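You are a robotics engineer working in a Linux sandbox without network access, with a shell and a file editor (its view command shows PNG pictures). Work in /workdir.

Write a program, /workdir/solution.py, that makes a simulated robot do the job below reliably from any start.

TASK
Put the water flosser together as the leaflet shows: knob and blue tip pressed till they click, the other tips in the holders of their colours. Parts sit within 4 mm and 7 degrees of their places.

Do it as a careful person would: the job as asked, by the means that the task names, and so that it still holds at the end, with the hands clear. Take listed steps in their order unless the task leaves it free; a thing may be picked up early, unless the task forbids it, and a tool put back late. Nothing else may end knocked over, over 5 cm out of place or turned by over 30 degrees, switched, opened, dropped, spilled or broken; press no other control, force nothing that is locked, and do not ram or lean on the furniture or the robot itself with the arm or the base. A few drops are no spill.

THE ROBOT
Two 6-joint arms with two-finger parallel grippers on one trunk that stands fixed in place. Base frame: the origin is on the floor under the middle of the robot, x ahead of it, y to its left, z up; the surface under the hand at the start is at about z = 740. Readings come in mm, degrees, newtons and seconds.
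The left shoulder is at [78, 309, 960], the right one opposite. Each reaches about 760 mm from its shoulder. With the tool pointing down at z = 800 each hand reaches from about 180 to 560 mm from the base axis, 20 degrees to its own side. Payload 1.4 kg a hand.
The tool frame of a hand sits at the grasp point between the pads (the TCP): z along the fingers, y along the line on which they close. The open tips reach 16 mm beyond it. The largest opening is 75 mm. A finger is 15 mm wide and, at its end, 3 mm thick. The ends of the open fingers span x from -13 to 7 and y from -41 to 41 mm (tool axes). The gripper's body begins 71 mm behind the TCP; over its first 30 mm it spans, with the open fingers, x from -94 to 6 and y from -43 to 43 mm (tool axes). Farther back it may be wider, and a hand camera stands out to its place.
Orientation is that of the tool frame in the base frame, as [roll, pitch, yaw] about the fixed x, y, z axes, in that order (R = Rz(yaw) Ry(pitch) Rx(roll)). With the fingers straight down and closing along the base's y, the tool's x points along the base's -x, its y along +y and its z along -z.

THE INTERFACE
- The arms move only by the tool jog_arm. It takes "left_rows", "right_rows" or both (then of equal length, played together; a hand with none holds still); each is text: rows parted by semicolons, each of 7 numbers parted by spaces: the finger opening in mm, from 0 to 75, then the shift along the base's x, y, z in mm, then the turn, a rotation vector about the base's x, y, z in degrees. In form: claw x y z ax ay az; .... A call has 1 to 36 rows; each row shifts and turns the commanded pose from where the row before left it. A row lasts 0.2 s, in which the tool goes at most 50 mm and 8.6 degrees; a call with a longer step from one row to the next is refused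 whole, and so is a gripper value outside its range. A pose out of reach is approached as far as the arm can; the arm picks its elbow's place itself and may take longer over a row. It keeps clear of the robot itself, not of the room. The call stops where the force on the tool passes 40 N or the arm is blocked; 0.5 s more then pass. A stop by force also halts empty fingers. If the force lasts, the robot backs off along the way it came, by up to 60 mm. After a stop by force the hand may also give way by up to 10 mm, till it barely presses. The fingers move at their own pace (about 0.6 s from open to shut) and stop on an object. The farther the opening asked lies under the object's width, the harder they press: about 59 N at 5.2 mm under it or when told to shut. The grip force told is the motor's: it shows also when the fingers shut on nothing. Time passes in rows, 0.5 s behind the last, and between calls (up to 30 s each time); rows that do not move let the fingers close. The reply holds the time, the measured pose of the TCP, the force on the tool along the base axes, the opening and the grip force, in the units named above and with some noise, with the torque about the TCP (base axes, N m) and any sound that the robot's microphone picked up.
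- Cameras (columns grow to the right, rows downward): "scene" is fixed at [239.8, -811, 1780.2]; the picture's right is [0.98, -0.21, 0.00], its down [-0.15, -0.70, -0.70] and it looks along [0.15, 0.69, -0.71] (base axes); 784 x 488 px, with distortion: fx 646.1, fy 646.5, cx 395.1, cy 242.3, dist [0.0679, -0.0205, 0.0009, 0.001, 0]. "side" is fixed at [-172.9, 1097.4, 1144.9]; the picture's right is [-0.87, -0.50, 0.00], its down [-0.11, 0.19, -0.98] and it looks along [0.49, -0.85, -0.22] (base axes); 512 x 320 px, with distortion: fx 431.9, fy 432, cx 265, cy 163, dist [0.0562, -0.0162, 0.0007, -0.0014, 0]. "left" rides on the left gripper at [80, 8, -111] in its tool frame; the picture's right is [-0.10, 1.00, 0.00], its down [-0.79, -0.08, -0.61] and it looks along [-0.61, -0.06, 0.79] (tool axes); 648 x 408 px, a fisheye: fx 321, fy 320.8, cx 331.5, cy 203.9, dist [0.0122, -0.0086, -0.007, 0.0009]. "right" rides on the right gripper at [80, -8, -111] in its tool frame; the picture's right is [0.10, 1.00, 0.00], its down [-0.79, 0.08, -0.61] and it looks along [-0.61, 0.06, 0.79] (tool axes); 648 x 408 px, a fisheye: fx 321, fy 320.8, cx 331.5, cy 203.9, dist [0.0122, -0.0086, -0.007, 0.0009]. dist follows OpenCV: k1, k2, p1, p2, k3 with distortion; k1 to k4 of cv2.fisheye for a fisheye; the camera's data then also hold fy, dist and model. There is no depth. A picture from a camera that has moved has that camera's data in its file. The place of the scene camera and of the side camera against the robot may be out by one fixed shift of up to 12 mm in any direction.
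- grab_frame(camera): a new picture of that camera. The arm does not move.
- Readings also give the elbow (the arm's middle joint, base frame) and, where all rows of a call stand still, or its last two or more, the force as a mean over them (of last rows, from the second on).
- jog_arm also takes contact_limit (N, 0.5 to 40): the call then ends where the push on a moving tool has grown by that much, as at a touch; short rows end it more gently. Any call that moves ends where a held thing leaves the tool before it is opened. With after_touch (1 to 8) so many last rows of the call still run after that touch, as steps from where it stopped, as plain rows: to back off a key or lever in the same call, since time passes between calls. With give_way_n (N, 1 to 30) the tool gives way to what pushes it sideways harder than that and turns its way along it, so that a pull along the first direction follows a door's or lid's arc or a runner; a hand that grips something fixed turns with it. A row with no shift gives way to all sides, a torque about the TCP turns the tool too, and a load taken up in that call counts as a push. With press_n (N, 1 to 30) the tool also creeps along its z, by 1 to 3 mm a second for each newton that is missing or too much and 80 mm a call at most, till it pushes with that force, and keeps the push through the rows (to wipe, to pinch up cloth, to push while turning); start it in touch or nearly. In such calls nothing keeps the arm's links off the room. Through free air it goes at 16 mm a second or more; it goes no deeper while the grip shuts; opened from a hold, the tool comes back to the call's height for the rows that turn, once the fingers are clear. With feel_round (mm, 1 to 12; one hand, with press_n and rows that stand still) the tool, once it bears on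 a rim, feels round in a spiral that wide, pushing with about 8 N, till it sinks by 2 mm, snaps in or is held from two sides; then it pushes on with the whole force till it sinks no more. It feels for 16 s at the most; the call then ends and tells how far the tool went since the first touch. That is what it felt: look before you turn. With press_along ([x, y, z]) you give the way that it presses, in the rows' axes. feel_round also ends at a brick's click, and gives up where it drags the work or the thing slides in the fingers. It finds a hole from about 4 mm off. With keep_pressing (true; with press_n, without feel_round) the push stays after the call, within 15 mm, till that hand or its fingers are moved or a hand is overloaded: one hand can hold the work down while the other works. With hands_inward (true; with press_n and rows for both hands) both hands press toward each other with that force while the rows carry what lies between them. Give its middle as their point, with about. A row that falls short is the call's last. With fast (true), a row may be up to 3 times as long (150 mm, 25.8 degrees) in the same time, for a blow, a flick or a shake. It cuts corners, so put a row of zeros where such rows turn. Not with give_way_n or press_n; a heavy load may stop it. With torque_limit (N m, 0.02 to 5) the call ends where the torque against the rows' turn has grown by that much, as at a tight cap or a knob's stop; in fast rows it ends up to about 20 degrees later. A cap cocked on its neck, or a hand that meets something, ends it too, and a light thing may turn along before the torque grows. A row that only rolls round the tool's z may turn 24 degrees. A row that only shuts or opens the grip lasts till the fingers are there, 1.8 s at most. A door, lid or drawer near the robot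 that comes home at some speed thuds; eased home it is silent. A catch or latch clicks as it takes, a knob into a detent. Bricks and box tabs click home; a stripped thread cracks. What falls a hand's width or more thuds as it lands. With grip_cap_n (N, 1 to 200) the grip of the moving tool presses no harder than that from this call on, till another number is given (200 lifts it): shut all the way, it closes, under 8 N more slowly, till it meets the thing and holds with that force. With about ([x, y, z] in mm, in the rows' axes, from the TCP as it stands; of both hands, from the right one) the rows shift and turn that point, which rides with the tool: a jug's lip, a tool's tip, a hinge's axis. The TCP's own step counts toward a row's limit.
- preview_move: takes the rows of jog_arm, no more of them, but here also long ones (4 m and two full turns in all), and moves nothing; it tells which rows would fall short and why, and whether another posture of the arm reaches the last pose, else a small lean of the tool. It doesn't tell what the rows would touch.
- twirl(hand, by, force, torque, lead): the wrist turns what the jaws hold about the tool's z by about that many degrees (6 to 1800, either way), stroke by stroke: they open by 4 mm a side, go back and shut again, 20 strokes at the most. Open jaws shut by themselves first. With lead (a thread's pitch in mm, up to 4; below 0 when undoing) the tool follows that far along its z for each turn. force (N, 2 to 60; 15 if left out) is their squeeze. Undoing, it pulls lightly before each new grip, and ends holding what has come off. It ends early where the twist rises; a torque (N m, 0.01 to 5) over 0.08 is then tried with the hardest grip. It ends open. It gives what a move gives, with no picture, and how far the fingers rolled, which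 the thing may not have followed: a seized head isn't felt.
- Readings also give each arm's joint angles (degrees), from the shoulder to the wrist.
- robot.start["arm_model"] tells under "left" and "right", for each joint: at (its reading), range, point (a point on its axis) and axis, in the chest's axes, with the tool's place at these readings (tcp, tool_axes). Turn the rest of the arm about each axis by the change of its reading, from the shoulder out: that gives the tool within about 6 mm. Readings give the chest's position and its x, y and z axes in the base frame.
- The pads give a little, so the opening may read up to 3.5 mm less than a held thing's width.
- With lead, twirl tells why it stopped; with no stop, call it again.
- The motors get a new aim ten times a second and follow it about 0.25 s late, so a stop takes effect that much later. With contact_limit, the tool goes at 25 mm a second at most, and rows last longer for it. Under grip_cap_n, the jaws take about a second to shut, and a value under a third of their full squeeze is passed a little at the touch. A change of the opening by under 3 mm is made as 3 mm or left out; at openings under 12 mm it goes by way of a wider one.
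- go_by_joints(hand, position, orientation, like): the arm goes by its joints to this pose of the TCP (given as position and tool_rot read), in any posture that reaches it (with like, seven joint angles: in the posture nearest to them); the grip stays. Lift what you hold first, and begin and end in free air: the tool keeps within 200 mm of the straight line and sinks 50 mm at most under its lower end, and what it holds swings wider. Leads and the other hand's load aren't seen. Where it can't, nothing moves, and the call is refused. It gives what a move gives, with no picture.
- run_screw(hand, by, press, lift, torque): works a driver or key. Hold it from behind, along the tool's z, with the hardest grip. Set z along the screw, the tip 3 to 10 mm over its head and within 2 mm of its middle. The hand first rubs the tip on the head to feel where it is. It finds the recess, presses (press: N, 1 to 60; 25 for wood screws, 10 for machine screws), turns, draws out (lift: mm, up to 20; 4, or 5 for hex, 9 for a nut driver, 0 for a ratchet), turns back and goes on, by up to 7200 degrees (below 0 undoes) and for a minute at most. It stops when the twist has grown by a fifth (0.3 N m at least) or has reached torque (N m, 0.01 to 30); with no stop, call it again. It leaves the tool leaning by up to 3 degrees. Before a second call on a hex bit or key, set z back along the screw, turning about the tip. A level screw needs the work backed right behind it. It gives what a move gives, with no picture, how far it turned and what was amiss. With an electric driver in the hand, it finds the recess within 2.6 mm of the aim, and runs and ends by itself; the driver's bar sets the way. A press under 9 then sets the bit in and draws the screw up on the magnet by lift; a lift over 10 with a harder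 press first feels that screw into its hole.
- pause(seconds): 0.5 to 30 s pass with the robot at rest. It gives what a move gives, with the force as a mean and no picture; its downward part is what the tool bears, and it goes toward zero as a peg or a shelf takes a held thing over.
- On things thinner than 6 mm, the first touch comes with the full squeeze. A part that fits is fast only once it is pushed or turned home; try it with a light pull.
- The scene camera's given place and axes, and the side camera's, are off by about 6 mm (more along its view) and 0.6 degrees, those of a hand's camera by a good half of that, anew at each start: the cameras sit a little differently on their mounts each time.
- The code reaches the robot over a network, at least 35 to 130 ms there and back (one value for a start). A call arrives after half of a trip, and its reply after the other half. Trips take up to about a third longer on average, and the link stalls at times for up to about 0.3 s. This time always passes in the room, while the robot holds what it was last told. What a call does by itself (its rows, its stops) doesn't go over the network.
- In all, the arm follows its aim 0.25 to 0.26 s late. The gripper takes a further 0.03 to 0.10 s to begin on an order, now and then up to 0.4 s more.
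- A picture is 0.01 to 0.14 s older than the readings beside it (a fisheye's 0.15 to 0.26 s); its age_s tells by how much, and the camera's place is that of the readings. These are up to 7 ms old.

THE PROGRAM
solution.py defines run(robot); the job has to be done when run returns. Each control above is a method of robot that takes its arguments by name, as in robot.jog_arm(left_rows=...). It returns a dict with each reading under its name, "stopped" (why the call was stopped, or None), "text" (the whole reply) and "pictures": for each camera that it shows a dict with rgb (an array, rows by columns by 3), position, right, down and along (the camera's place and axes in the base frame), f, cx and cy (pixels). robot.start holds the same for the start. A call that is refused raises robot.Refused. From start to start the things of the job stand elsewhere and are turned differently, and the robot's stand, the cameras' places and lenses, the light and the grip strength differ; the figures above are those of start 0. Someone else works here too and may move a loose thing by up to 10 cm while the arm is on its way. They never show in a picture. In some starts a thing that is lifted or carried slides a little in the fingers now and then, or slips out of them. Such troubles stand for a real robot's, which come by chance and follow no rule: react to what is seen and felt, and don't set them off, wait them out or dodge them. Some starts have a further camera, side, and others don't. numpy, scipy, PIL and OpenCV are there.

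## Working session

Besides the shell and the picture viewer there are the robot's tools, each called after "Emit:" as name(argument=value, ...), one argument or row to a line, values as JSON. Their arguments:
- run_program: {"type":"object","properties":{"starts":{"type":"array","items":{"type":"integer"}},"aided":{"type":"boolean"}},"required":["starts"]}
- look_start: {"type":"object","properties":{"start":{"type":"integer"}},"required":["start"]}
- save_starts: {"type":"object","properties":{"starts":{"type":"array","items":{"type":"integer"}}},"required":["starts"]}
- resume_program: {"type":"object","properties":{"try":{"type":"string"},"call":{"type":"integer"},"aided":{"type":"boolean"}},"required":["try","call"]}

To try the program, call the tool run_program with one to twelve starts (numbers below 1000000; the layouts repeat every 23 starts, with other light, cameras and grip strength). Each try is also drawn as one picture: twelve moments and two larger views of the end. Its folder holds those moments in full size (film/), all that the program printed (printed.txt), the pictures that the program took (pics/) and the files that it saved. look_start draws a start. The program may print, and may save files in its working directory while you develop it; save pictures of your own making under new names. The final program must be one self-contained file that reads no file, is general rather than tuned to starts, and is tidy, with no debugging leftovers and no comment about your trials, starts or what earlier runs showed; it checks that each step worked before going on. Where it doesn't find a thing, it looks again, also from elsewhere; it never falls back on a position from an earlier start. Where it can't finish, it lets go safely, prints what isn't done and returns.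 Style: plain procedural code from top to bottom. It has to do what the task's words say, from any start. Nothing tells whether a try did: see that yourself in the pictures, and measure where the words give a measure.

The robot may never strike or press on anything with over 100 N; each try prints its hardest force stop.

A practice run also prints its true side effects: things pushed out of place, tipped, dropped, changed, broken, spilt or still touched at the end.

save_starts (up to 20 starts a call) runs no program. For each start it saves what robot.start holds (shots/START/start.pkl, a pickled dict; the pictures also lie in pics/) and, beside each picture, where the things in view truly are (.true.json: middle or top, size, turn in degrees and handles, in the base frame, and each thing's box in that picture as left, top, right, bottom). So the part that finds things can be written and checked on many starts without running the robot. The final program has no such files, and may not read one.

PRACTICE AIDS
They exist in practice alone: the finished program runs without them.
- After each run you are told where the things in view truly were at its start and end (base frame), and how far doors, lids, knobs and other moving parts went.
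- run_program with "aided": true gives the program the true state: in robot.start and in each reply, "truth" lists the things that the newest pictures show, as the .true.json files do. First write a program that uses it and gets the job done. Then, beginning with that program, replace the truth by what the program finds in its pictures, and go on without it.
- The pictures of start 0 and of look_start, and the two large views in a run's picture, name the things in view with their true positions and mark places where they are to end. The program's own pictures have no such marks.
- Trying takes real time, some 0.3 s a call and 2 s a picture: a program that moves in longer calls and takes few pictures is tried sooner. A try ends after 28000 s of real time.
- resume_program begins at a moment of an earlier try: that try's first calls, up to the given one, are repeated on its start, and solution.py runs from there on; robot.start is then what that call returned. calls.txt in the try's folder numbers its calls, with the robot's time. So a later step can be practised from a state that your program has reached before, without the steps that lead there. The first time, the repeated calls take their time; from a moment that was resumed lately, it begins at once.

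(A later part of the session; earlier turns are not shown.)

```bash
cd /workdir; cat src/b_vision.py
```

```text
# ---------------------------------------------------------------- pictures

COLOURS = ('dark', 'white', 'steel', 'wood', 'teal') + TIPS
FURNISHINGS = ('base', 'block', 'leaflet')
PICTURE_NOISE = np.diag(np.square([.1, .1, .1, .15, .15, .15]))
FINGERTIP = np.array([6.5, 1.2, 16])
table_tone = {}     # camera -> the table's colour in its last picture that showed enough of it


def project(picture, points):
    x, y, z = np.moveaxis(points, -1, 0)
    k = picture['dist']
    if picture['model'] == 'fisheye':
        r = np.hypot(x, y) + 1e-9
        t = np.minimum(np.arctan2(r, z), 1.5)
        s = t * t
        gain = t * (1 + s * (k[0] + s * (k[1] + s * (k[2] + s * k[3])))) / r
        a, b = x * gain, y * gain
    else:
        x, y = x / np.maximum(z, 1), y / np.maximum(z, 1)
        s = np.minimum(x * x + y * y, 1.5)
        gain = 1 + s * (k[0] + s * (k[1] + s * k[4]))
        a = x * gain + 2 * k[2] * x * y + k[3] * (s + 2 * x * x)
        b = y * gain + 2 * k[3] * x * y + k[2] * (s + 2 * y * y)
    return np.stack([picture['cx'] + picture['f'] * a, picture['cy'] + picture['fy'] * b], -1)


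def sample(image, pixels):
    flat = pixels.reshape(-1, 2).astype(np.float32)
    grid = np.pad(flat, ((0, 1024 - len(flat) % 1024), (0, 0))).reshape(-1, 1024, 2)
    values = cv2.remap(image, grid, None, cv2.INTER_LINEAR).reshape((-1,) + image.shape[2:])
    return values[:len(flat)].reshape(pixels.shape[:-1] + image.shape[2:])


def shade(view, colour, pixels):
    """How well the pixels match the colour; colour is an index into COLOURS, or an array of them."""
    height, width = view['rgb'].shape[:2]
    row = np.clip(pixels[..., 1], 0, height - 1) + height * np.asarray(colour)
    return sample(view['colours'], np.stack([np.clip(pixels[..., 0], 0, width - 1), row], -1))


def pixels_of(view, points):
    return project(view['picture'], apply(inv(pose(view['node'])), points))


def make_view(picture, camera):
    """Soft colour maps, measured against the table's own colour, and a mask of what the robot leaves free."""
    rgb = picture['rgb'].astype(np.float32)
    view = dict(picture=picture, node=camera if camera == 'scene' else camera + ' camera',
                rgb=cv2.GaussianBlur(rgb, (0, 0), .6))
    log = np.log(cv2.GaussianBlur(rgb, (0, 0), .7) + 10)
    tones = np.dstack([log[..., 0] - log[..., 1], log[..., 2] - log[..., 1], log.mean(2)])
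    free = cv2.erode((cv2.blur(rgb.max(2), (9, 9)) > 0).astype(np.float32), np.ones((9, 9)), borderValue=0)
    for hand in HANDS:
        balls = placed(inv(pose(view['node'])), body_balls(true_links(hand), opening[hand]))
        for ball in balls[(balls[:, 2] > 50) & (hand != camera)]:
            centre = project(picture, ball[:3]).astype(int)
            cv2.circle(free, centre.tolist(), int(picture['f'] * ball[3] / ball[2]) + 2, 0, -1)
    spots = np.mgrid[340:760:12, -450:500:12, TABLE:TABLE + 1].reshape(3, -1).T
    spots = pixels_of(view, spots[~hidden(view, spots, known(*missing))])
    table = sample(tones, spots[sample(free, spots) > .9])
    table = table[table[:, 2] > 4]
    if len(table) > 60:
        middling = np.abs(table[:, 2] - np.sort(table[:, 2])[len(table) // 2]) < .3
        table_tone[camera] = np.median(table[middling], 0)
    u, v, light = np.moveaxis(tones - table_tone.get(camera, np.median(tones, (0, 1))), 2, 0)
    grey = ramp(np.abs(u - .04), .14, .08) * ramp(np.abs(v + .05), .2, .12)
    maps = dict(dark=ramp(light, -.7, -1), steel=np.clip(1.5 - 3 * light, 0, 5),
                white=grey * np.clip(2.5 * light + 6 * (u - v), 0, 2),
                wood=ramp(u, .1, .18) * ramp(-v, .2, .32) * ramp(u + .4 * v, -.08, 0),
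                teal=ramp(-u, .04, .1) * ramp(v - .55 * u, -.03, .03) * ramp(v + .3 * u, .2, .1),
                blue=ramp(v - .2 * u, .15, .3) * ramp(u, .25, .1) * ramp(light, -.1, -.3),
                green=ramp(-v, .15, .3) * ramp(u + .1 * v, -.03, -.15),
                yellow=ramp(-v, .4, .6) * ramp(u, .03, .12) * ramp(u + .4 * v, .03, -.05),
                pink=ramp(u, .15, .3) * ramp(v + .3 * u, -.1, 0))
    black = ((maps['dark'] > .5) & (np.hypot(u, v) < .33)).astype(np.uint8)
    _, patches, stats, _ = cv2.connectedComponentsWithStats(cv2.morphologyEx(black, cv2.MORPH_OPEN, np.ones((3, 3))))
    black = (patches > 0) & (stats[patches, cv2.CC_STAT_AREA] > 900)
    view['free'] = free * (1 - cv2.dilate(black.astype(np.float32), np.ones((5, 5))))
    view['colours'] = np.vstack([maps[colour] for colour in COLOURS]).astype(np.float32)
    return view


def round_outline(solid, eye, step):
    """Points, tangents and outward directions of a round solid's edges, about its middle."""
    radius, _, half = solid['half']
    far, bearing = np.hypot(*eye[:2]), np.arctan2(eye[1], eye[0])
    up, pieces = np.array([0, 0, 1.0]), []
    rims = [(radius, half, eye[2] < half, 1, 1), (radius, -half, eye[2] > -half, 1, -1)]
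    if solid['bore']:
        rims += [(solid['bore'], half, True, -1, 1), (solid['bore'], -half, False, -1, 0)]
    for r, z, near, outward, upward in rims if radius > 2.5 else ():
        span = np.arccos(min(1, r / far))
        span = span if near else np.pi - span
        count = int(2 * span * r / step) + 2
        a = bearing + (0 if near else np.pi) + span * np.linspace(-1, 1, 2 * count + 1)[1::2]
        e = np.c_[np.cos(a), np.sin(a), 0 * a]
        pieces.append((r * e + z * up, np.cross(up, e), outward * e + upward * up))
    for side in (-1, 1) if far > radius else ():
        a = bearing + side * np.arccos(radius / far)
        e = np.array([np.cos(a), np.sin(a), 0])
        count = int(2 * half / step * far / length(eye)) + 1
        z = half * np.linspace(-1, 1, 2 * count + 1)[1::2]
        pieces.append((radius * e + np.outer(z, up), np.tile(up, (count, 1)), np.tile(e, (count, 1))))
    return pieces


def brick_outline(solid, eye, step):
    """The same for a brick with rounded edges."""
    fillet, core, pieces = solid['fillet'], solid['half'] - solid['fillet'], []
    for i, a, b, side in itertools.product(range(3), (-1, 1), (-1, 1), (-1, 1)):
        along, signs = np.eye(3)[i], np.roll([0, a, b], i)
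        sight = (eye - signs * core) * (1 - along)
        ratio = min(1, fillet / length(sight))
        sight = sight / length(sight)
        e = sight * ratio + side * np.cross(along, sight) * np.sqrt(1 - ratio ** 2)
        if (e * signs > 0).sum() == 2 and core[i] > 6:
            count = int(core[i] / step) + 1
            s = (core[i] - 5) * np.linspace(-1, 1, 2 * count + 1)[1::2]
            pieces.append((signs * core + fillet * e + np.outer(s, along), np.tile(along, (count, 1)),
                           np.tile(e, (count, 1))))
    return pieces


def hidden_by(solid, eye, points):
    """Whether the solid lies between the eye and the points; all in the frame of its thing."""
    origin, rays = eye - solid['middle'], points - eye
    rays = np.where(np.abs(rays) < 1e-9, 1e-9, rays)
    half = solid['half'] - (.1 if solid['round'] else .3 + .4 * solid['fillet'])
    a, b = (-half - origin) / rays, (half - origin) / rays
    enter = np.maximum(np.minimum(a, b).max(1), 0)
    leave = np.minimum(np.maximum(a, b).min(1), 1 - .7 / length(rays))
    if not solid['round']:
        return enter < leave
    nearest = np.clip(-(rays[:, :2] @ origin[:2]) / (rays[:, :2] ** 2).sum(1), enter, leave)
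    first, least, last = (length(origin[:2] + t[:, None] * rays[:, :2]) for t in (enter, nearest, leave))
    return (enter < leave) & (least < half[0] - .1) & (np.maximum(first, last) > solid['bore'] + .2)


def hidden(view, points, frames, colour=None):
    """Whether any of these things (or only their solids of one colour) hides the points."""
    eye, out = pose(view['node'])[:3, 3], np.zeros(len(points), bool)
    for name, T in frames.items():
        back = inv(T)
        local_eye, local = apply(back, eye), apply(back, points)
        for solid in SOLIDS[name]:
            if solid['colour'] and colour in (None, solid['colour']):
                out |= hidden_by(solid, local_eye, local)
    return out


def known(*left_out):
    return {name: pose(name) for name in THINGS if name in rest and name not in left_out}


def outline(view, name, T):
    """The edges that the thing would show at T, in its own frame."""
    eye = apply(inv(T), pose(view['node'])[:3, 3])
    step = max(1, 3 * length(eye) / view['picture']['f'])
    pieces = []
    for i, solid in enumerate(SOLIDS[name]):
        edges = round_outline if solid['round'] else brick_outline
        for points, along, outward in edges(solid, eye - solid['middle'], step) if solid['colour'] else []:
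            tags = np.tile([i, COLOURS.index(solid['colour'])], (len(points), 1))
            pieces.append((points + solid['middle'], along, outward, tags))
    points, along, outward, tags = (np.concatenate(part) for part in zip(*pieces))
    across = np.cross(along, points - eye)
    across *= (np.sign((across * outward).sum(1)) / length(across))[:, None]
    shown = ~hidden(view, apply(T, points), known(name, *missing) | ({} if name == 'tank' else {name: T}))
    return dict(points=points[shown], along=along[shown], across=across[shown],
                solid=tags[shown, 0], colour=tags[shown, 1])


def contrast(view, edges, T, moves, gap):
    """How much more of their colour lies inside the edges than outside, for each move of the thing."""
    pick = slice(None, None, len(edges['points']) // 120 + 1)
    points, across = edges['points'][pick], edges['across'][pick]
    inner, outer = (pixels_of(view, apply(T, points + s * gap * across) + moves[:, None]) for s in (-1, 1))
    steps = shade(view, edges['colour'][pick], inner) - shade(view, edges['colour'][pick], outer)
    free = sample(view['free'], outer)
    return (steps * free).sum(1) / np.maximum(free.sum(1), .6 * len(points) + 1)


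def seek(view, colour, pixels, normals, reach):
    """Distance along each normal to the edge at which its colour ends, and whether there is one."""
    s = np.arange(-int(2 * reach) - 7, int(2 * reach) + 8) / 2
    line = pixels[:, None] + s[:, None] * normals[:, None]
    match, rgb, rows = shade(view, colour[:, None], line), sample(view['rgb'], line), np.arange(len(line))
    drop = (match[:, 1:-11] + match[:, 3:-9] - match[:, 9:-3] - match[:, 11:-1]) / 2
    drop *= np.exp(-.35 * (s[6:-6] / reach) ** 2)
    i = drop.argmax(1) + 6
    slope = np.einsum('nsc,nc->ns', rgb[:, :-2] - rgb[:, 2:], rgb[rows, i - 4] - rgb[rows, i + 4])
    peak = slope[rows[:, None], i[:, None] + np.arange(-4, 3)].argmax(1)
    j = i - 4 + peak
    before, top, after = slope[rows, j - 1], slope[rows, j], slope[rows, j + 1]
    offset = s[j + 1] + .25 * (before - after) / np.minimum(before - 2 * top + after, -1e-6)
    offset = np.where((peak > 0) & (peak < 6), offset, s[i])
    free = sample(view['free'], pixels + offset[:, None] * normals)
    return offset, (drop.max(1) > .35) & (free > .5)


def linearise(view, T, points, normals):
    """How far the points' pixels go along their normals for each part of a twist of their frame."""
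    pixels = pixels_of(view, apply(T, points[:, None] + .01 * np.vstack([np.zeros(3), np.eye(3)])))
    gradient = np.einsum('nkc,nc->nk', pixels[:, 1:] - pixels[:, :1], normals) / .01
    return np.c_[gradient, np.cross(points, gradient) * RAD]


def fit(view, name, T, prior, twist, reaches):
    """Draws the thing's outline onto the picture's edges, starting from T moved by the twist."""
    count = len(SOLIDS[name])
    scale = view['picture']['f'] / length(T[:3, 3] - pose(view['node'])[:3, 3])
    noise = np.hypot(.3, [solid['blur'] * scale / 2 for solid in SOLIDS[name]])
    weight = np.diag(np.r_[np.zeros(6), noise ** -2])
    weight[:6, :6] = np.linalg.inv(prior)
    state = np.r_[twist, np.zeros(count)]
    for n, reach in enumerate(reaches):
        now = T @ nudge(state[:6])
        if n in (0, 2):
            edges = outline(view, name, now)
        points = edges['points']
        pixels = pixels_of(view, apply(now, points))
        tangents = pixels_of(view, apply(now, points + .1 * edges['along'])) - pixels
        normals = tangents[:, ::-1] * [1, -1] / (length(tangents)[:, None] + 1e-12)
        outward = pixels_of(view, apply(now, points + .1 * edges['across'])) - pixels
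        normals *= np.sign((outward * normals).sum(1))[:, None]
        offset, found = seek(view, edges['colour'], pixels, normals, reach)
        J = np.c_[linearise(view, now, points, normals), np.eye(count)[edges['solid']]]
        target = offset + J[:, :6] @ state[:6]
        share = found * np.minimum(1, 14 / (np.bincount(edges['solid'], found, count) + 1))[edges['solid']]
        sigma = np.maximum(noise[edges['solid']], reach / 8)
        for _ in range(4):
            w = share / (sigma ** 2 + ((target - J @ state) / 2.2) ** 2)
            posterior = np.linalg.inv(weight + J.T @ (w[:, None] * J))
            state = posterior @ (J.T @ (w * target))
    agree = found & (np.abs(target - J @ state) < 3.3 * sigma)
    due = agree | (sample(view['free'], pixels) > .5)
    inside = shade(view, edges['colour'], pixels - 1.5 * normals) > .4
    blends = inside & (shade(view, edges['colour'], pixels + 2 * normals) > .4)
    against = (due & ~agree & ~blends) * np.where(edges['colour'] == COLOURS.index('white'), .35, 1)
    return dict(twist=state[:6], posterior=posterior[:6, :6], agree=agree.sum(), due=due.sum(), total=len(points),
                support=agree.sum() / max(1, agree.sum() + against.sum()),
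                share=agree.sum() / max(1, due.sum(), .7 * len(points)),
                surprise=np.sqrt(state[:6] @ weight[:6, :6] @ state[:6]))


def middle_of(name):
    return np.mean([solid['middle'] for solid in SOLIDS[name] if solid['colour']], 0)


def match(view, name, T, prior):
    """The best fit of a thing that is near T, by a search across the line of sight where the doubt is wide."""
    middle = middle_of(name)
    sight = middle - apply(inv(T), pose(view['node'])[:3, 3])
    pixel = length(sight) / view['picture']['f']
    plane = np.linalg.svd(sight[None])[2][1:]
    A = plane @ adjoint(shift(*-middle))[:3]
    spread = A @ prior @ A.T
    doubt = np.sqrt(np.linalg.eigvalsh(spread)[1]) / pixel
    if doubt < 1.3:
        return fit(view, name, T, prior, np.zeros(6), (4, 3, 2))
    span = min(3.5 * doubt, 60)
    steps = np.mgrid[-1:1:41j, -1:1:41j].reshape(2, -1).T * span * pixel
    scores = contrast(view, outline(view, name, T), T, steps @ plane @ T[:3, :3].T, max(1.5, span / 16) * pixel)
    best = steps[np.argmax(scores - .01 * (steps @ np.linalg.inv(spread) * steps).sum(1))]
    reaches = (10, 7, 5, 3, 2) if name in FURNISHINGS else (5, 4, 3, 2)
    return fit(view, name, T, prior, prior @ A.T @ np.linalg.solve(spread, best), reaches)


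def upset(name):
    """How far the thing may have moved unseen, and along and about which axes."""
    T = pose(name)
    if parent[name] in HANDS:
        tool = pose(parent[name])
        return [1.5, .3, 3.5, 1, 4, 2], shift(*tool[:3, 3]) @ turn('z', np.arctan2(-tool[0, 1], tool[1, 1]) / RAD)
    if parent[name] is None:
        return [8, 8, .3, .3, .3, 6], shift(*T[:3, 3])
    return [1, 1, 1.5, 2, 2, .1], shift(*T[:3, 3])


def track(view, name, lenient=True):
    """Updates the thing from the view. Gives the share of its outline seen, or -1 where it should show and doesn't."""
    T = pose(name)
    edges = outline(view, name, T)
    if (sample(view['free'], pixels_of(view, apply(T, edges['points']))) > .5).sum() < 12:
        return 0
    H, noise, held = relative(name, view['node']), PICTURE_NOISE.copy(), parent[name] in HANDS
    if name not in FURNISHINGS:
        sight = middle_of(name) - apply(inv(T), pose(view['node'])[:3, 3])
        noise[:3, :3] += np.outer(sight, sight) * (.03 if held and parent[name] == parent[view['node']] else .01) ** 2
    result = match(view, name, T, H @ cov @ H.T + noise)
    if lenient and (result['support'] < .6 or result['surprise'] > (3.5 if held else 6)):
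        sigma, axes = upset(name)
        A = adjoint(inv(T) @ axes) * sigma
        second = match(view, name, T, H @ cov @ H.T + A @ A.T + noise)
        if (second['support'] > max(.75, result['support'] - .05) and second['share'] > (.25 if held else .45)
                and second['surprise'] < (3.5 if held else 5)):
            loosen(name, sigma, axes)
            result = second
    if result['support'] > .6 and result['agree'] >= max(10, .25 * result['due']) and result['surprise'] < 6:
        absorb(H, H @ cov @ H.T + noise, result['twist'], result['posterior'])
        missing.discard(name)
        return result['share']
    if result['due'] > max(16, .6 * result['total']) and result['support'] < .4:
        missing.add(name)
        return -1
    return 0


def check_fingers(view, hand):
    """Finds the ends of the open fingers in the hand's own picture, which tells how the camera sits."""
    T, H = pose(hand), relative(hand, view['node'])
    down, across = np.arange(-32, 32, .5), np.arange(-32, 32, .5)
    rows, offsets = [], []
    for side in (-1, 1):
        end = (FINGERTIP + [0, opening[hand] / 2, 0]) * [1, side, 1]
        pixel, root = pixels_of(view, apply(T, np.array([end, end - [4, 0, 10]])))
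        axes = np.array([pixel - root, (pixel - root)[::-1] * [1, -1]]) / length(pixel - root)
        dark = shade(view, COLOURS.index('dark'), pixel + down[:, None, None] * axes[0] + across[:, None] * axes[1])
        last = np.argmax(dark.sum(1) < 3)
        if last < 8 or dark[last + 4:last + 20].sum() > 3 or dark[last - 4].sum() > 24:
            return False
        offsets += [down[last], np.average(across, weights=dark[last - 4:last].sum(0))]
        rows.append(linearise(view, T, np.array([end, end]), axes))
    J, prior = np.vstack(rows), H @ cov @ H.T + PICTURE_NOISE
    posterior = np.linalg.inv(np.linalg.inv(prior) + J.T @ J / .7 ** 2)
    absorb(H, prior, posterior @ J.T @ offsets / .7 ** 2, posterior)
    return True


# How a thing may rest on the table, the yaws to try, the solids by whose colour it is looked for, the grid's step.
STANDING = [(shift(), [0])]
SEARCHES = {
    'base': ([(shift(), range(0, 360, 8))], (0, 1, 2), 4),
    'block': ([(shift(), range(0, 180, 6))], (0,), 5),
    'leaflet': ([(LEAFLET_LEAN, range(-114, -65, 4))], (0,), 12),
    'tank': (STANDING + [(shift(z=29) @ turn('y', 90), range(0, 180, 10))], (0,), 4),
    'wand': (STANDING + [(shift(z=15) @ turn('y', 90), range(0, 360, 6))], (0,), 3),
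    'lid': (STANDING, (0,), 3),
    'knob': (STANDING + [(shift(z=13) @ turn('y', 90), range(0, 180, 20))], (0,), 3),
    **{tip: ([(shift(z=6.3), [0]), (shift(z=7) @ turn('y', 92), range(0, 360, 5))], (0,), 2) for tip in TIPS},
}


def guesses(view, name, stances, anchors, step, area):
    """Poses at which the thing's outline suits the picture, best first."""
    grid = np.mgrid[area[0]:area[1]:step, area[2]:area[3]:step, 0:1].reshape(3, -1).T
    eye, others, out = pose(view['node'])[:3, 3], known(name, *missing), []
    for (stance, yaws), anchor in itertools.product(stances, anchors):
        solid = SOLIDS[name][anchor]
        spots = grid + [0, 0, TABLE + apply(stance, solid['middle'])[2]]
        pixels = pixels_of(view, spots)
        spots = spots[shade(view, COLOURS.index(solid['colour']), pixels) * sample(view['free'], pixels) > .5]
        spots = spots[~hidden(view, eye + 2 * (spots - eye), others, solid['colour'])]
        cells = np.unique(spots[:, :2] // (40 * step), axis=0, return_inverse=True)[1].ravel()
        for cell, yaw in itertools.product(np.unique(cells), yaws):
            group = spots[cells == cell]
            centre = group.mean(0)
            T = shift(*centre) @ turn('z', yaw) @ frame([0, 0, 0], stance[:3, :3]) @ shift(*-solid['middle'])
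            edges = outline(view, name, T)
            if len(edges['points']) > 10:
                gap = max(.6 * step, 1.5 * length(centre - eye) / view['picture']['f'])
                scores = contrast(view, edges, T, group - centre, gap)
                out.append((scores.max(), shift(*(group[scores.argmax()] - centre)) @ T))
    return [T for score, T in sorted(out, key=lambda guess: -guess[0]) if score > .15]


def try_place(views, name, T, sigma):
    """Supposes the thing at T and tells how far the views bear that out; nothing unless the first one does."""
    settle(name, None, T, sigma)
    score = track(views[0], name, False)
    if score < .35:
        return 0
    return score + sum(max(-.6, track(view, name, False)) for view in views[1:])


def search(views, name, fallen=False):
    """Looks for the thing all over the views, or near where it was, and takes the place that they bear out best."""
    stances, anchors, step = SEARCHES[name]
    area = np.array([180, 1000, -620, 620])
    if name in rest and not fallen:
        area = np.repeat(pose(name)[:2, 3], 2) + [-230, 230, -230, 230]
    before = best = copy.deepcopy(FILTER)
    top = .45
    for view in views:
        H = adjoint(inv(shift(500, 0, TABLE))) @ sensitivity(view['node'])
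        far = step + np.sqrt(np.trace((H @ cov @ H.T)[:3, :3]))
        for T in guesses(view, name, stances if fallen else stances[:1], anchors, step, area)[:4]:
            lean = .2 if name not in TIPS and lean_of(T) < 1 else 1.5
            score = try_place([view] + [v for v in views if v is not view], name, T, [far, far, .3, lean, lean, 6])
            if score > top:
                top, best = score, copy.deepcopy(FILTER)
            restore(before)
    restore(best)
    if best is not before:
        missing.discard(name)
    return best is not before
```

```bash
cd /workdir; cat src/c_plan.py
```

```text
# ---------------------------------------------------------------- room to move

SLAB = brick(None, 700, 835, 250, 880, x=40)
FAR = 60.0


def distance_to(solid, points):
    d = np.abs(points - solid['middle']) - solid['half']
    if solid['round']:
        across = length(points[..., :2] - solid['middle'][:2])
        wall = across - solid['half'][0]
        d = np.stack([np.maximum(wall, solid['bore'] - across) if solid['bore'] else wall, d[..., 2]], -1)
    return length(np.maximum(d, 0)) + np.minimum(d.max(-1), 0)


def gaps(balls, frames):
    """For each set of balls its least distance to the table, to the robot's slab and to each of these things."""
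    out = [(balls[..., 2] - balls[..., 3]).min(-1) - TABLE,
           (distance_to(SLAB, balls[..., :3]) - balls[..., 3]).min(-1)]
    for name, T in frames.items():
        local = apply(inv(T), balls[..., :3])
        low = np.min([solid['middle'] - solid['half'] for solid in SOLIDS[name]], 0)
        high = np.max([solid['middle'] + solid['half'] for solid in SOLIDS[name]], 0)
        near = np.maximum(low - local, local - high).max(-1) < FAR + balls[..., 3]
        gap = np.full(near.shape, FAR)
        gap[near] = np.min([distance_to(solid, local[near]) for solid in SOLIDS[name]], 0) - balls[near][:, 3]
        out.append(gap.min(-1))
    return np.minimum(np.stack(out, -1), FAR)


def part_balls(name):
    """Balls that cover a round part."""
    balls = []
    for solid in SOLIDS[name]:
        radius, half = solid['half'][0], solid['half'][2]
        size = max(min(radius, half, 12), 3)
        heights = solid['middle'][2] + np.linspace(-1, 1, int(2 * half / size) + 1) * max(half - size, 0)
        for a in np.arange(0, 6.28, .785) if radius > size + 1 else [0]:
            ring = max(radius - size, 0)
            x, y = solid['middle'][:2] + ring * np.array([np.cos(a), np.sin(a)])
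            balls.append(ball_grid([x], [y], heights, size))
    return np.vstack(balls)


def held_by(hand):
    return next((name for name in THINGS if name in rest and parent[name] == hand), None)


def other_than(hand):
    return HANDS[1 - HANDS.index(hand)]


def strain(q):
    """Cost of a posture: infinite beyond the joints' limits, high near them."""
    spare = np.minimum(q - JOINT_LOW, JOINT_HIGH - q)
    cost = 3 * (ramp(spare, 22, 0) ** 2).sum(-1) + (q[..., 4] / 45) ** 2 + .4 * (q[..., 5] / 90) ** 2
    return np.where((spare > 0).all(-1), cost, np.inf)


def path_room(hand, path, width):
    """Least distance from everything at each posture, for the arm and what it holds."""
    frames, load = true_links(hand, path), held_by(hand)
    balls = body_balls(frames, width)
    if load:
        balls = np.concatenate([balls, placed(frames[-1] @ rest[load], part_balls(load))], -2)
    other = body_balls(true_links(other_than(hand)), opening[other_than(hand)])[2 * len(FINGER)::2]
    apart = length(balls[:, ::2, None, :3] - other[:, :3]) - balls[:, ::2, None, 3] - other[:, 3] - 30
    return np.minimum(gaps(balls, known(load)).min(-1), apart.min((1, 2)))


def route(hand, goal, width):
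    """Waypoints in joint space that keep well clear, or as clear as the two ends allow; None if there are none."""
    detours = [np.zeros(6)] + [size * np.array(way) for size in (7, 15, 26, 40)
                               for way in ((0, -1, 0, .6, 0, 0), (0, -1.3, .8, .4, 0, 0))]
    first, last = (np.clip(q + detours, np.minimum(JOINT_LOW, q), np.maximum(JOINT_HIGH, q)) for q in (read[hand], goal))
    best, least = None, np.inf
    for i, j in sorted(itertools.product(range(len(detours)), repeat=2), key=sum):
        corners = [read[hand], first[i], last[j], goal]
        path = np.vstack([np.linspace(a, b, int(np.abs((b - a) * [1, 1, 1, .6, .5, .3]).max() / 2) + 2)
                          for a, b in zip(corners, corners[1:])])
        room = path_room(hand, path, width)
        gone = np.r_[0, np.cumsum(length(np.diff(true_links(hand, path)[-1][:, :3, 3], axis=0)))]
        wanted = np.minimum(30, np.minimum(room[0] + .25 * gone, room[-1] + .25 * (gone[-1] - gone)) - 2)
        lack = (wanted - room).max()
        if lack < least and room[-1] > 0 and room.min() > min(8, room[0] - 2, room[-1] - 2):
            best, least = corners[1:], lack
        if least <= 0:
            break
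    return best


# ---------------------------------------------------------------- grips

ORDER = ('knob', 'tank', 'lid', 'wand', 'blue', 'green', 'yellow', 'pink')
# What each part goes onto, its frame there, and how far above that it first meets the rim.
PLACES = {'knob': ('base', shift(*SHAFT, 44), 9.3), 'tank': ('base', shift(*SEAT, 44), 12),
          'lid': ('tank', shift(z=97), 8), 'wand': ('base', shift(*CUP, 44), 24),
          'blue': ('wand', shift(z=105), 14),
          **{tip: ('base', shift(*xy, 45), 14) for tip, xy in HOLDERS.items()}}
# Where the fingers may take each part: the height of their lowest corner, the width there, the squeeze, a cost.
HOLDS = {'knob': [(4, 26, 200, 0)], 'lid': [(14, 15, 200, 0)], 'tank': [(55, 58, 25, 0), (75, 58, 25, .5)],
         'wand': [(62, 30, 200, 0), (82, 30, 200, .5)], 'base': [(50, 40, 200, 0)],
         **{tip: [(18, 14, 200, 0), (42, 4.5, 200, 1.5)] for tip in TIPS}}
TILTS = (-15, 0, 10, 20, 30, 40, 50, 60, 70)
SPINS = np.arange(0, 360, 12)
BACK = 70.0


def grip_frame(height, tilt):
    """The tool in a part's frame, leaning by tilt, with the part's axis well inside the pads."""
    inset = 13 * np.cos(tilt * RAD) - 5.5
    return shift(-inset, 0, height - 13 * min(0, np.sin(tilt * RAD))) @ turn('y', 180 - tilt) @ shift(-6, 0, -16)


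def open_width(width):
    return min(75, width + 15)


def rate(hand, tools, width, frames, rise):
    """Cost of each tool pose for taking or leaving a part: there, backed off along the fingers, and risen."""
    cost = np.zeros(len(tools))
    moves = [(shift(), shift(), 1), (shift(), shift(z=-BACK / 3), .3), (shift(), shift(z=-BACK), .3),
             (shift(z=rise), shift(), .3)]
    postures = [joints_to(hand, before @ tools @ after) for before, after, _ in moves]
    for q, (_, _, weight) in zip(postures, moves):
        cost += weight * strain(q)
    for q, (_, _, weight) in zip(postures, moves):
        fit_for_it = np.isfinite(cost)
        if fit_for_it.any():
            gap = gaps(body_balls(true_links(hand, q[fit_for_it]), width), frames)
            cost[fit_for_it] += np.where(gap.min(-1) > 1, weight * 3 * (ramp(gap, 14, 1) ** 2).sum(-1), np.inf)
    return cost


def grips_of(name):
    """Tool frames in the part's frame, by kind of grip and by spin about its axis, and a cost for each kind."""
    kinds = list(itertools.product(HOLDS[name], TILTS))
    grips = np.array([turn('z', SPINS) @ grip_frame(hold[0], tilt) for hold, tilt in kinds])
    return grips, np.array([hold[3] + ((tilt - 22) / 28) ** 2 for hold, tilt in kinds])


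def grip_costs(hand, name, tools, frames):
    return np.concatenate([rate(hand, group.reshape(-1, 4, 4), open_width(hold[1]), frames, 40) for hold, group
                           in zip(HOLDS[name], np.split(tools, len(HOLDS[name])))]).reshape(tools.shape[:2])


def plan_transfer(name, start, goal, frames):
    """The cheapest hand and grip with which the part can be taken at the start and left at the goal."""
    grips, liking = grips_of(name)
    best = dict(cost=np.inf)
    for hand in HANDS:
        taking = grip_costs(hand, name, start @ grips, {**frames, name: start})
        if np.isfinite(taking).any():
            costs = taking.min(1) + grip_costs(hand, name, goal @ grips, {**frames, name: goal}).min(1) + liking
            kind = costs.argmin()
            if costs[kind] < best['cost']:
                best = dict(cost=costs[kind], hand=hand, grip=grips[kind, taking[kind].argmin()],
                            hold=HOLDS[name][kind // len(TILTS)])
    return best


def place_of(name):
    return pose(PLACES[name][0]) @ PLACES[name][1]


# ---------------------------------------------------------------- where the base should stand

FLOOR_PLAN = np.mgrid[300:701:20, -300:401:20, -180:180:10].astype(float)     # x, y and yaw of the base
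BASE_RIM = np.vstack([ball_grid(np.linspace(-84, 84, 9), [-52, 52], [14], 12),
                      ball_grid([-84, 84], np.linspace(-31, 31, 4), [14], 12)])
front = []      # the least x at which a thing was found standing, up to which the table is sure to reach


def on_base(name):
    return name == 'base' or name in rest and on_base(parent[name])


def standing_at(spots):
    return shift(spots[..., 0], spots[..., 1], TABLE) @ turn('z', spots[..., 2])


def frames_with(base):
    """The frames of all things, were the base moved there with what it carries."""
    return {name: base @ inv(pose('base')) @ T if on_base(name) else T for name, T in known().items()}


def elbow_room(spots):
    """How far the base would be from the other things at each spot."""
    others = {name: T for name, T in known().items() if not on_base(name)}
    return gaps(placed(standing_at(spots), BASE_RIM), others)[..., 1:].min(-1)


def outlook(base, names):
    """Cost of putting these parts on one after another, were the base standing there."""
    frames, total = frames_with(base), 0
    for name in names:
        goal = frames[PLACES[name][0]] @ PLACES[name][1]
        cost = min(plan_transfer(name, frames[name], goal, frames)['cost'], 20)
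        total += cost + 2 * max(0, cost - 7)
        frames[name] = goal
    return total


def spot_of(T):
    return np.array([T[0, 3], T[1, 3], yaw_of(T)])


def apart(spots, spot):
    """How far the base's ends go from one spot to the other."""
    return np.hypot(length(spots[..., :2] - spot[:2]), 2 * wrap(spots[..., 2] - spot[2]))


def base_ways(count):
    """Clear ways over the table to a few spots at which the base is near and turns its holders to the robot."""
    spots, here = np.moveaxis(FLOOR_PLAN, 0, -1), spot_of(pose('base'))
    x, y, yaw = FLOOR_PLAN
    room = np.array([elbow_room(row) for row in spots])
    toll = np.where((room > 14) & (x > min(front[0] + 30, here[0] - 10)), 1 + 4 * ramp(room, 40, 14), np.inf)
    toll[[0, -1]] = toll[:, [0, -1]] = np.inf
    cost = np.where(apart(spots, here) < 30, toll + apart(spots, here) / 20, np.inf)
    steps = list(itertools.product((-1, 1), range(3)))
    for _ in range(80):
        cost = np.minimum(cost, toll + np.min([np.roll(cost, way, axis) for way, axis in steps], 0))
    merit = ((x - 460) / 50) ** 2 + ((y - 60) / 70) ** 2 + (wrap(yaw + 85) / 35) ** 2 + 2 * ramp(room, 60, 20) + cost / 25
    ways = []
    while len(ways) < count and np.isfinite(merit.min()):
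        cells = [np.unravel_index(merit.argmin(), merit.shape)]
        merit[apart(spots, spots[cells[0]]) < 70] = np.inf
        while apart(spots[cells[-1]], here) >= 30:
            around = [tuple((cells[-1] + way * np.eye(3, dtype=int)[axis]) % cost.shape) for way, axis in steps]
            cells.append(min(around, key=lambda cell: cost[cell]))
        ways.append(np.array([spots[cell] for cell in cells[::-1]]))
    return ways


def plan_stroke(way):
    """A hand and a grip on the cup with which the base can be drawn straight to a spot far along the way."""
    here, (grips, liking) = spot_of(pose('base')), grips_of('base')
    grips = shift(*CUP) @ grips
    for spot in way[::-2]:
        move = np.r_[spot[:2] - here[:2], wrap(spot[2] - here[2])]
        spots = here + np.linspace(0, 1, 17)[:, None] * move
        room = elbow_room(spots)
        if apart(spot, here) > 25 and abs(move[2]) < 125 and room.min() > min(18, room[0] - 2, room[-1] - 2):
            path = standing_at(spots)
            costs = np.array([np.max([grip_costs(hand, 'base', T @ grips, frames_with(T)) for T in path[::4]], 0)
                              for hand in HANDS]) + liking[:, None]
            hand, kind, angle = np.unravel_index(costs.argmin(), costs.shape)
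            if costs.min() < 9:
                return dict(cost=costs.min(), hand=HANDS[hand], grip=grips[kind, angle], hold=HOLDS['base'][0], path=path)
    return None


def plan_drag(names):
    """The next stroke towards a spot at which these parts go on much more easily; None if there is no need or no way."""
    now = outlook(pose('base'), names)
    if now > 5.6 * len(names):
        ways = base_ways(4)
        costs = [outlook(standing_at(way[-1]), names) for way in ways]
        for i in np.argsort(costs):
            stroke = plan_stroke(ways[i]) if costs[i] < now - 4 else None
            if stroke:
                return stroke
    return None


# ---------------------------------------------------------------- a place on the table

def plan_relay(name, goal=None):
    """A transfer to a free spot on the table, from which the part can go on to the goal if there is one."""
    spots = np.mgrid[front[0]:front[0] + 241:30, -300:301:30, 0:1].reshape(3, -1).T
    room = gaps(placed(standing_at(spots), ball_grid([0], [0], [20], 0)), known(name))[:, 1:].min(-1)
    merit = length(spots - [440, pose(name)[1, 3] / 4, 0]) + 8 * (FAR - room)
    rests = turn('z', [-135, -45, 45, 135]) @ SEARCHES[name][0][1][0] @ shift(z=-35) if name in TIPS else [shift()]
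    best = dict(cost=np.inf, total=np.inf)
    for _ in range(2 if name in TIPS else 6):
        spot = spots[merit.argmin()]
        merit[length(spots - spot) < 70] = np.inf
        for T in standing_at(spot) @ np.array(rests):
            plan = plan_transfer(name, pose(name), T, known())
            total = plan['cost'] + (0 if goal is None else plan_transfer(name, T, goal, known())['cost'])
            if total < best['total']:
                best = dict(plan, total=total, goal=T)
    return best
```

```bash
cd /workdir; cat src/d_move.py
```

```text
# ---------------------------------------------------------------- moving

STIFFNESS = np.array([75, 75, 75, 27, 27, 27])      # N m per radian
WEIGHTS = {'tank': 1.2, 'wand': 1.5, 'lid': .3}     # N
PARKED = np.array([15, 0, 95, 75, 0, 0])
FINE = [1, 3, 4]    # the joints that make small corrections: shoulder, wrist pitch and wrist side
aim = {}        # hand -> joint angles as commanded
claw = {}       # hand -> opening as commanded
grasp = {}      # hand -> opening at which it took what it holds
droop = {}      # hand -> command less reading, in the middle of each joint's friction
rub = {}        # hand -> degrees by which each joint trails its command when it bears no weight
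kick = {}       # hand -> how far beyond its friction a pulse must go to start each fine joint, downward and upward
astray = set()  # hands whose command is in doubt after a stop
clicks = []


def start_arms():
    for hand in HANDS:
        aim[hand], claw[hand], droop[hand] = read[hand], 75, np.zeros(6)
        rub[hand] = np.array([.45, .4, .45, .95, .75, .7])
        kick[hand] = np.array([[1.2, .5, .5]] * 2)


def note(reply):
    for hand in HANDS:
        note_joints(hand, joints_for(FOOT[hand], tool_as_read(reply, hand)))
        opening[hand] = reply[hand + '_grip_width']
    heard = reply['text'].partition('heard:')[2]
    if 'click' in heard or 'snap' in heard:
        clicks.append(reply['time_s'])
    return reply


def rates(hand, point, q=None):
    """How a point that rides with the tool moves for one degree of each joint."""
    return (adjoint(shift(*-point)) @ joint_twists(true_links(hand, q)))[:3]


def lead(hand, point, force, q=None):
    """By how much the joints must be led for the point to press with the force."""
    return force @ rates(hand, point, q) / 1000 / RAD ** 2 / STIFFNESS


def at_ease(hand, q):
    """The command that holds the arm and its load at this posture, in the middle of the joints' friction."""
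    weight = np.array([0, 0, WEIGHTS.get(held_by(hand), 0)])
    return q + droop[hand] + lead(hand, true_links(hand, q)[-1][:3, 3], weight, q)


def friction(hand, q):
    return rub[hand] + 1.75 * np.abs(weight_moments(q))


def spaced(corners, pace):
    """Postures along the corners, the tool going at most pace mm from one to the next."""
    out = []
    for a, b in zip(corners, corners[1:]):
        tools = links(np.eye(4), np.linspace(a, b, 9))[-1]
        steps = np.array([twist_of(T) for T in inv(tools[:-1]) @ tools[1:]])
        size = 8 * max(length(steps[:, :3]).max(), 5.5 * length(steps[:, 3:]).max())
        out += list(np.linspace(a, b, int(size / pace) + 2)[1:])
    return out


def check_hold(hand):
    name = held_by(hand)
    if name and opening[hand] < .6 * grasp[hand]:
        settle(name, None, flat(pose(name)), [30, 30, .3, .2, .2, 6])
        missing.add(name)
        raise RuntimeError(f'the {name} slipped out of the {hand} hand')


def send(robot, hand, commands, **options):
    """Commands these joint angles in turn and lets the arm come to rest. Tells whether it ran to the end."""
    commands = spaced([aim[hand], *commands, commands[-1]], 44)
    for first in range(0, len(commands), 36):
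        batch = [aim[hand], *commands[first:first + 36]]
        tools = links(FOOT[hand], np.array(batch))[-1]
        turns = Rotation.from_matrix((tools[1:] @ inv(tools[:-1]))[:, :3, :3]).as_rotvec(degrees=True)
        rows = np.c_[np.full(len(turns), claw[hand]), np.diff(tools[:, :3, 3], axis=0), turns]
        text = '; '.join(' '.join(f'{value:.3f}' for value in row) for row in rows)
        stopped = note(robot.jog_arm(**{hand + '_rows': text}, **options))['stopped']
        aim[hand] = read[hand] if stopped else batch[-1]
        if stopped:
            astray.add(hand)
        check_hold(hand)
        if stopped:
            return False
    return True


def leading(hand, corners, pace):
    """Commands that take the joints along the corners, each led by its friction, and the way each last went."""
    at, way, commands = read[hand], np.zeros(6), []
    postures = [at, *spaced([at, *corners], pace)]
    for q in postures[1:-2] + spaced(postures[-3:], min(pace, 12)):
        moving = np.abs(q - at) > .1
        way = np.where(moving, np.sign(q - at), way)
        if not commands:
            commands.append(at_ease(hand, at) + way * friction(hand, at))
        at = np.where(moving, q, at)
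        commands.append(at_ease(hand, at) + way * friction(hand, at))
    return commands, way


def drive(robot, hand, corners, pace):
    """Takes the joints along the corners through free air, and learns their friction from where they stop."""
    before = np.vstack([read[hand], *corners])
    commands, way = leading(hand, corners, pace)
    if not send(robot, hand, commands):
        raise RuntimeError(f'the {hand} arm was stopped on its way')
    q = read[hand]
    slid = (way * (q - before)).max(0) > .4
    surprise = slid * np.clip(aim[hand] - at_ease(hand, q) - way * friction(hand, q), -1.2, 1.2)
    droop[hand] = droop[hand] + (.7 if hand in astray else .3) * surprise
    rub[hand] = np.clip(rub[hand] + .2 * way * surprise, 0, 2)


def line_to(hand, tool):
    """Postures that take the tool straight to this pose."""
    here = pose(hand)
    twist = twist_of(inv(here) @ tool)
    count = int(max(length(twist[:3]), 4 * length(twist[3:])) / 20) + 1
    corners = joints_to(hand, np.array([here @ nudge(twist * (i + 1) / count) for i in range(count)]))
    if not ((corners > JOINT_LOW - 4) & (corners < JOINT_HIGH + 4)).all():
        raise RuntimeError(f'the {hand} hand was sent out of reach')
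    return list(corners)


def steer(robot, hand, tool, pace=12):
    drive(robot, hand, line_to(hand, tool), pace)


def home_in(robot, hand, point, goal, across, along):
    """Brings a point that rides with the tool to the goal, to within so much across and along the shoulder's way.

    Joints that are led slowly stick and then jump, so the last millimetres are made by short pulses."""
    local, steered = apply(inv(pose(hand)), point), 0
    for _ in range(12):
        point = apply(pose(hand), local)
        J = rates(hand, point)[:, FINE]
        need, sizes = np.linalg.solve(J, goal - point), length(J.T)
        sideways = length(np.cross(J.T, J[:, 0])) / sizes[0]
        off = np.abs(need) * np.r_[sizes[0], sideways[1:]] > [along, .7 * across, .7 * across]
        if not off.any():
            break
        if np.abs(need).max() > 1.3 and steered < 3:
            steered += 1
            steer(robot, hand, shift(*(goal - point)) @ pose(hand), 8)
            continue
        need, way, before = np.clip(need, -1.3, 1.3) * off, (need > 0).astype(int), read[hand]
        pulse = np.sign(need) * (friction(hand, before)[FINE] + kick[hand][way, [0, 1, 2]]) + 1.2 * need
        middle, axes = at_ease(hand, before), np.eye(6)[FINE]
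        send(robot, hand, [middle, middle + pulse @ axes, middle + .7 * need @ axes])
        short = np.sign(need) * (need - (read[hand] - before)[FINE])
        kick[hand][way, [0, 1, 2]] += np.clip(np.where(short > .6 * np.abs(need), short + .1, short), -.5, .35) * off
        kick[hand] = np.clip(kick[hand], -.3, 2.2)


def set_claw(robot, hand, width, squeeze=200):
    claw[hand] = width
    send(robot, hand, [at_ease(hand, read[hand])] * 5, grip_cap_n=squeeze)


def ease(robot, hand):
    """Takes the push out of the arm."""
    send(robot, hand, spaced([aim[hand], at_ease(hand, read[hand])], 15))


def take_bearings(robot, hand):
    """Gives the arm a command that is known again, after a stop."""
    tool = links(FOOT[hand], read[hand])[-1]
    angles = Rotation.from_matrix(tool[:3, :3]).as_euler('xyz', degrees=True)
    aim[hand] = read[hand]
    note(robot.go_by_joints(hand=hand, position=tool[:3, 3].tolist(), orientation=angles.tolist()))
    astray.discard(hand)


def travel(robot, hand, tool, width=None):
    """Goes to the pose by a clear way, the other arm making room if need be. Tells whether there was one."""
    goal, span = joints_to(hand, tool), max(opening[hand], width or 0)
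    if not np.isfinite(goal).all():
        return False
    corners = route(hand, goal, span)
    if corners is None:
        park(robot, other_than(hand))
        corners = route(hand, goal, span)
    if corners is not None:
        claw[hand] = claw[hand] if width is None else width
        drive(robot, hand, corners, 30)
    return corners is not None


def park(robot, hand):
    """Draws the arm back to its own side, clear of everything."""
    goals = PARKED * [SIDE[hand], 1, 1, 1, 1, 1] + np.outer(range(4), [6 * SIDE[hand], -10, 0, 5, 0, 0])
    goal = goals[np.argmax(np.minimum(path_room(hand, goals, opening[hand]), 50))]
    corners = route(hand, goal, opening[hand]) if np.abs(goal - read[hand]).max() > 5 else None
    if corners is not None:
        drive(robot, hand, corners, 36)
```

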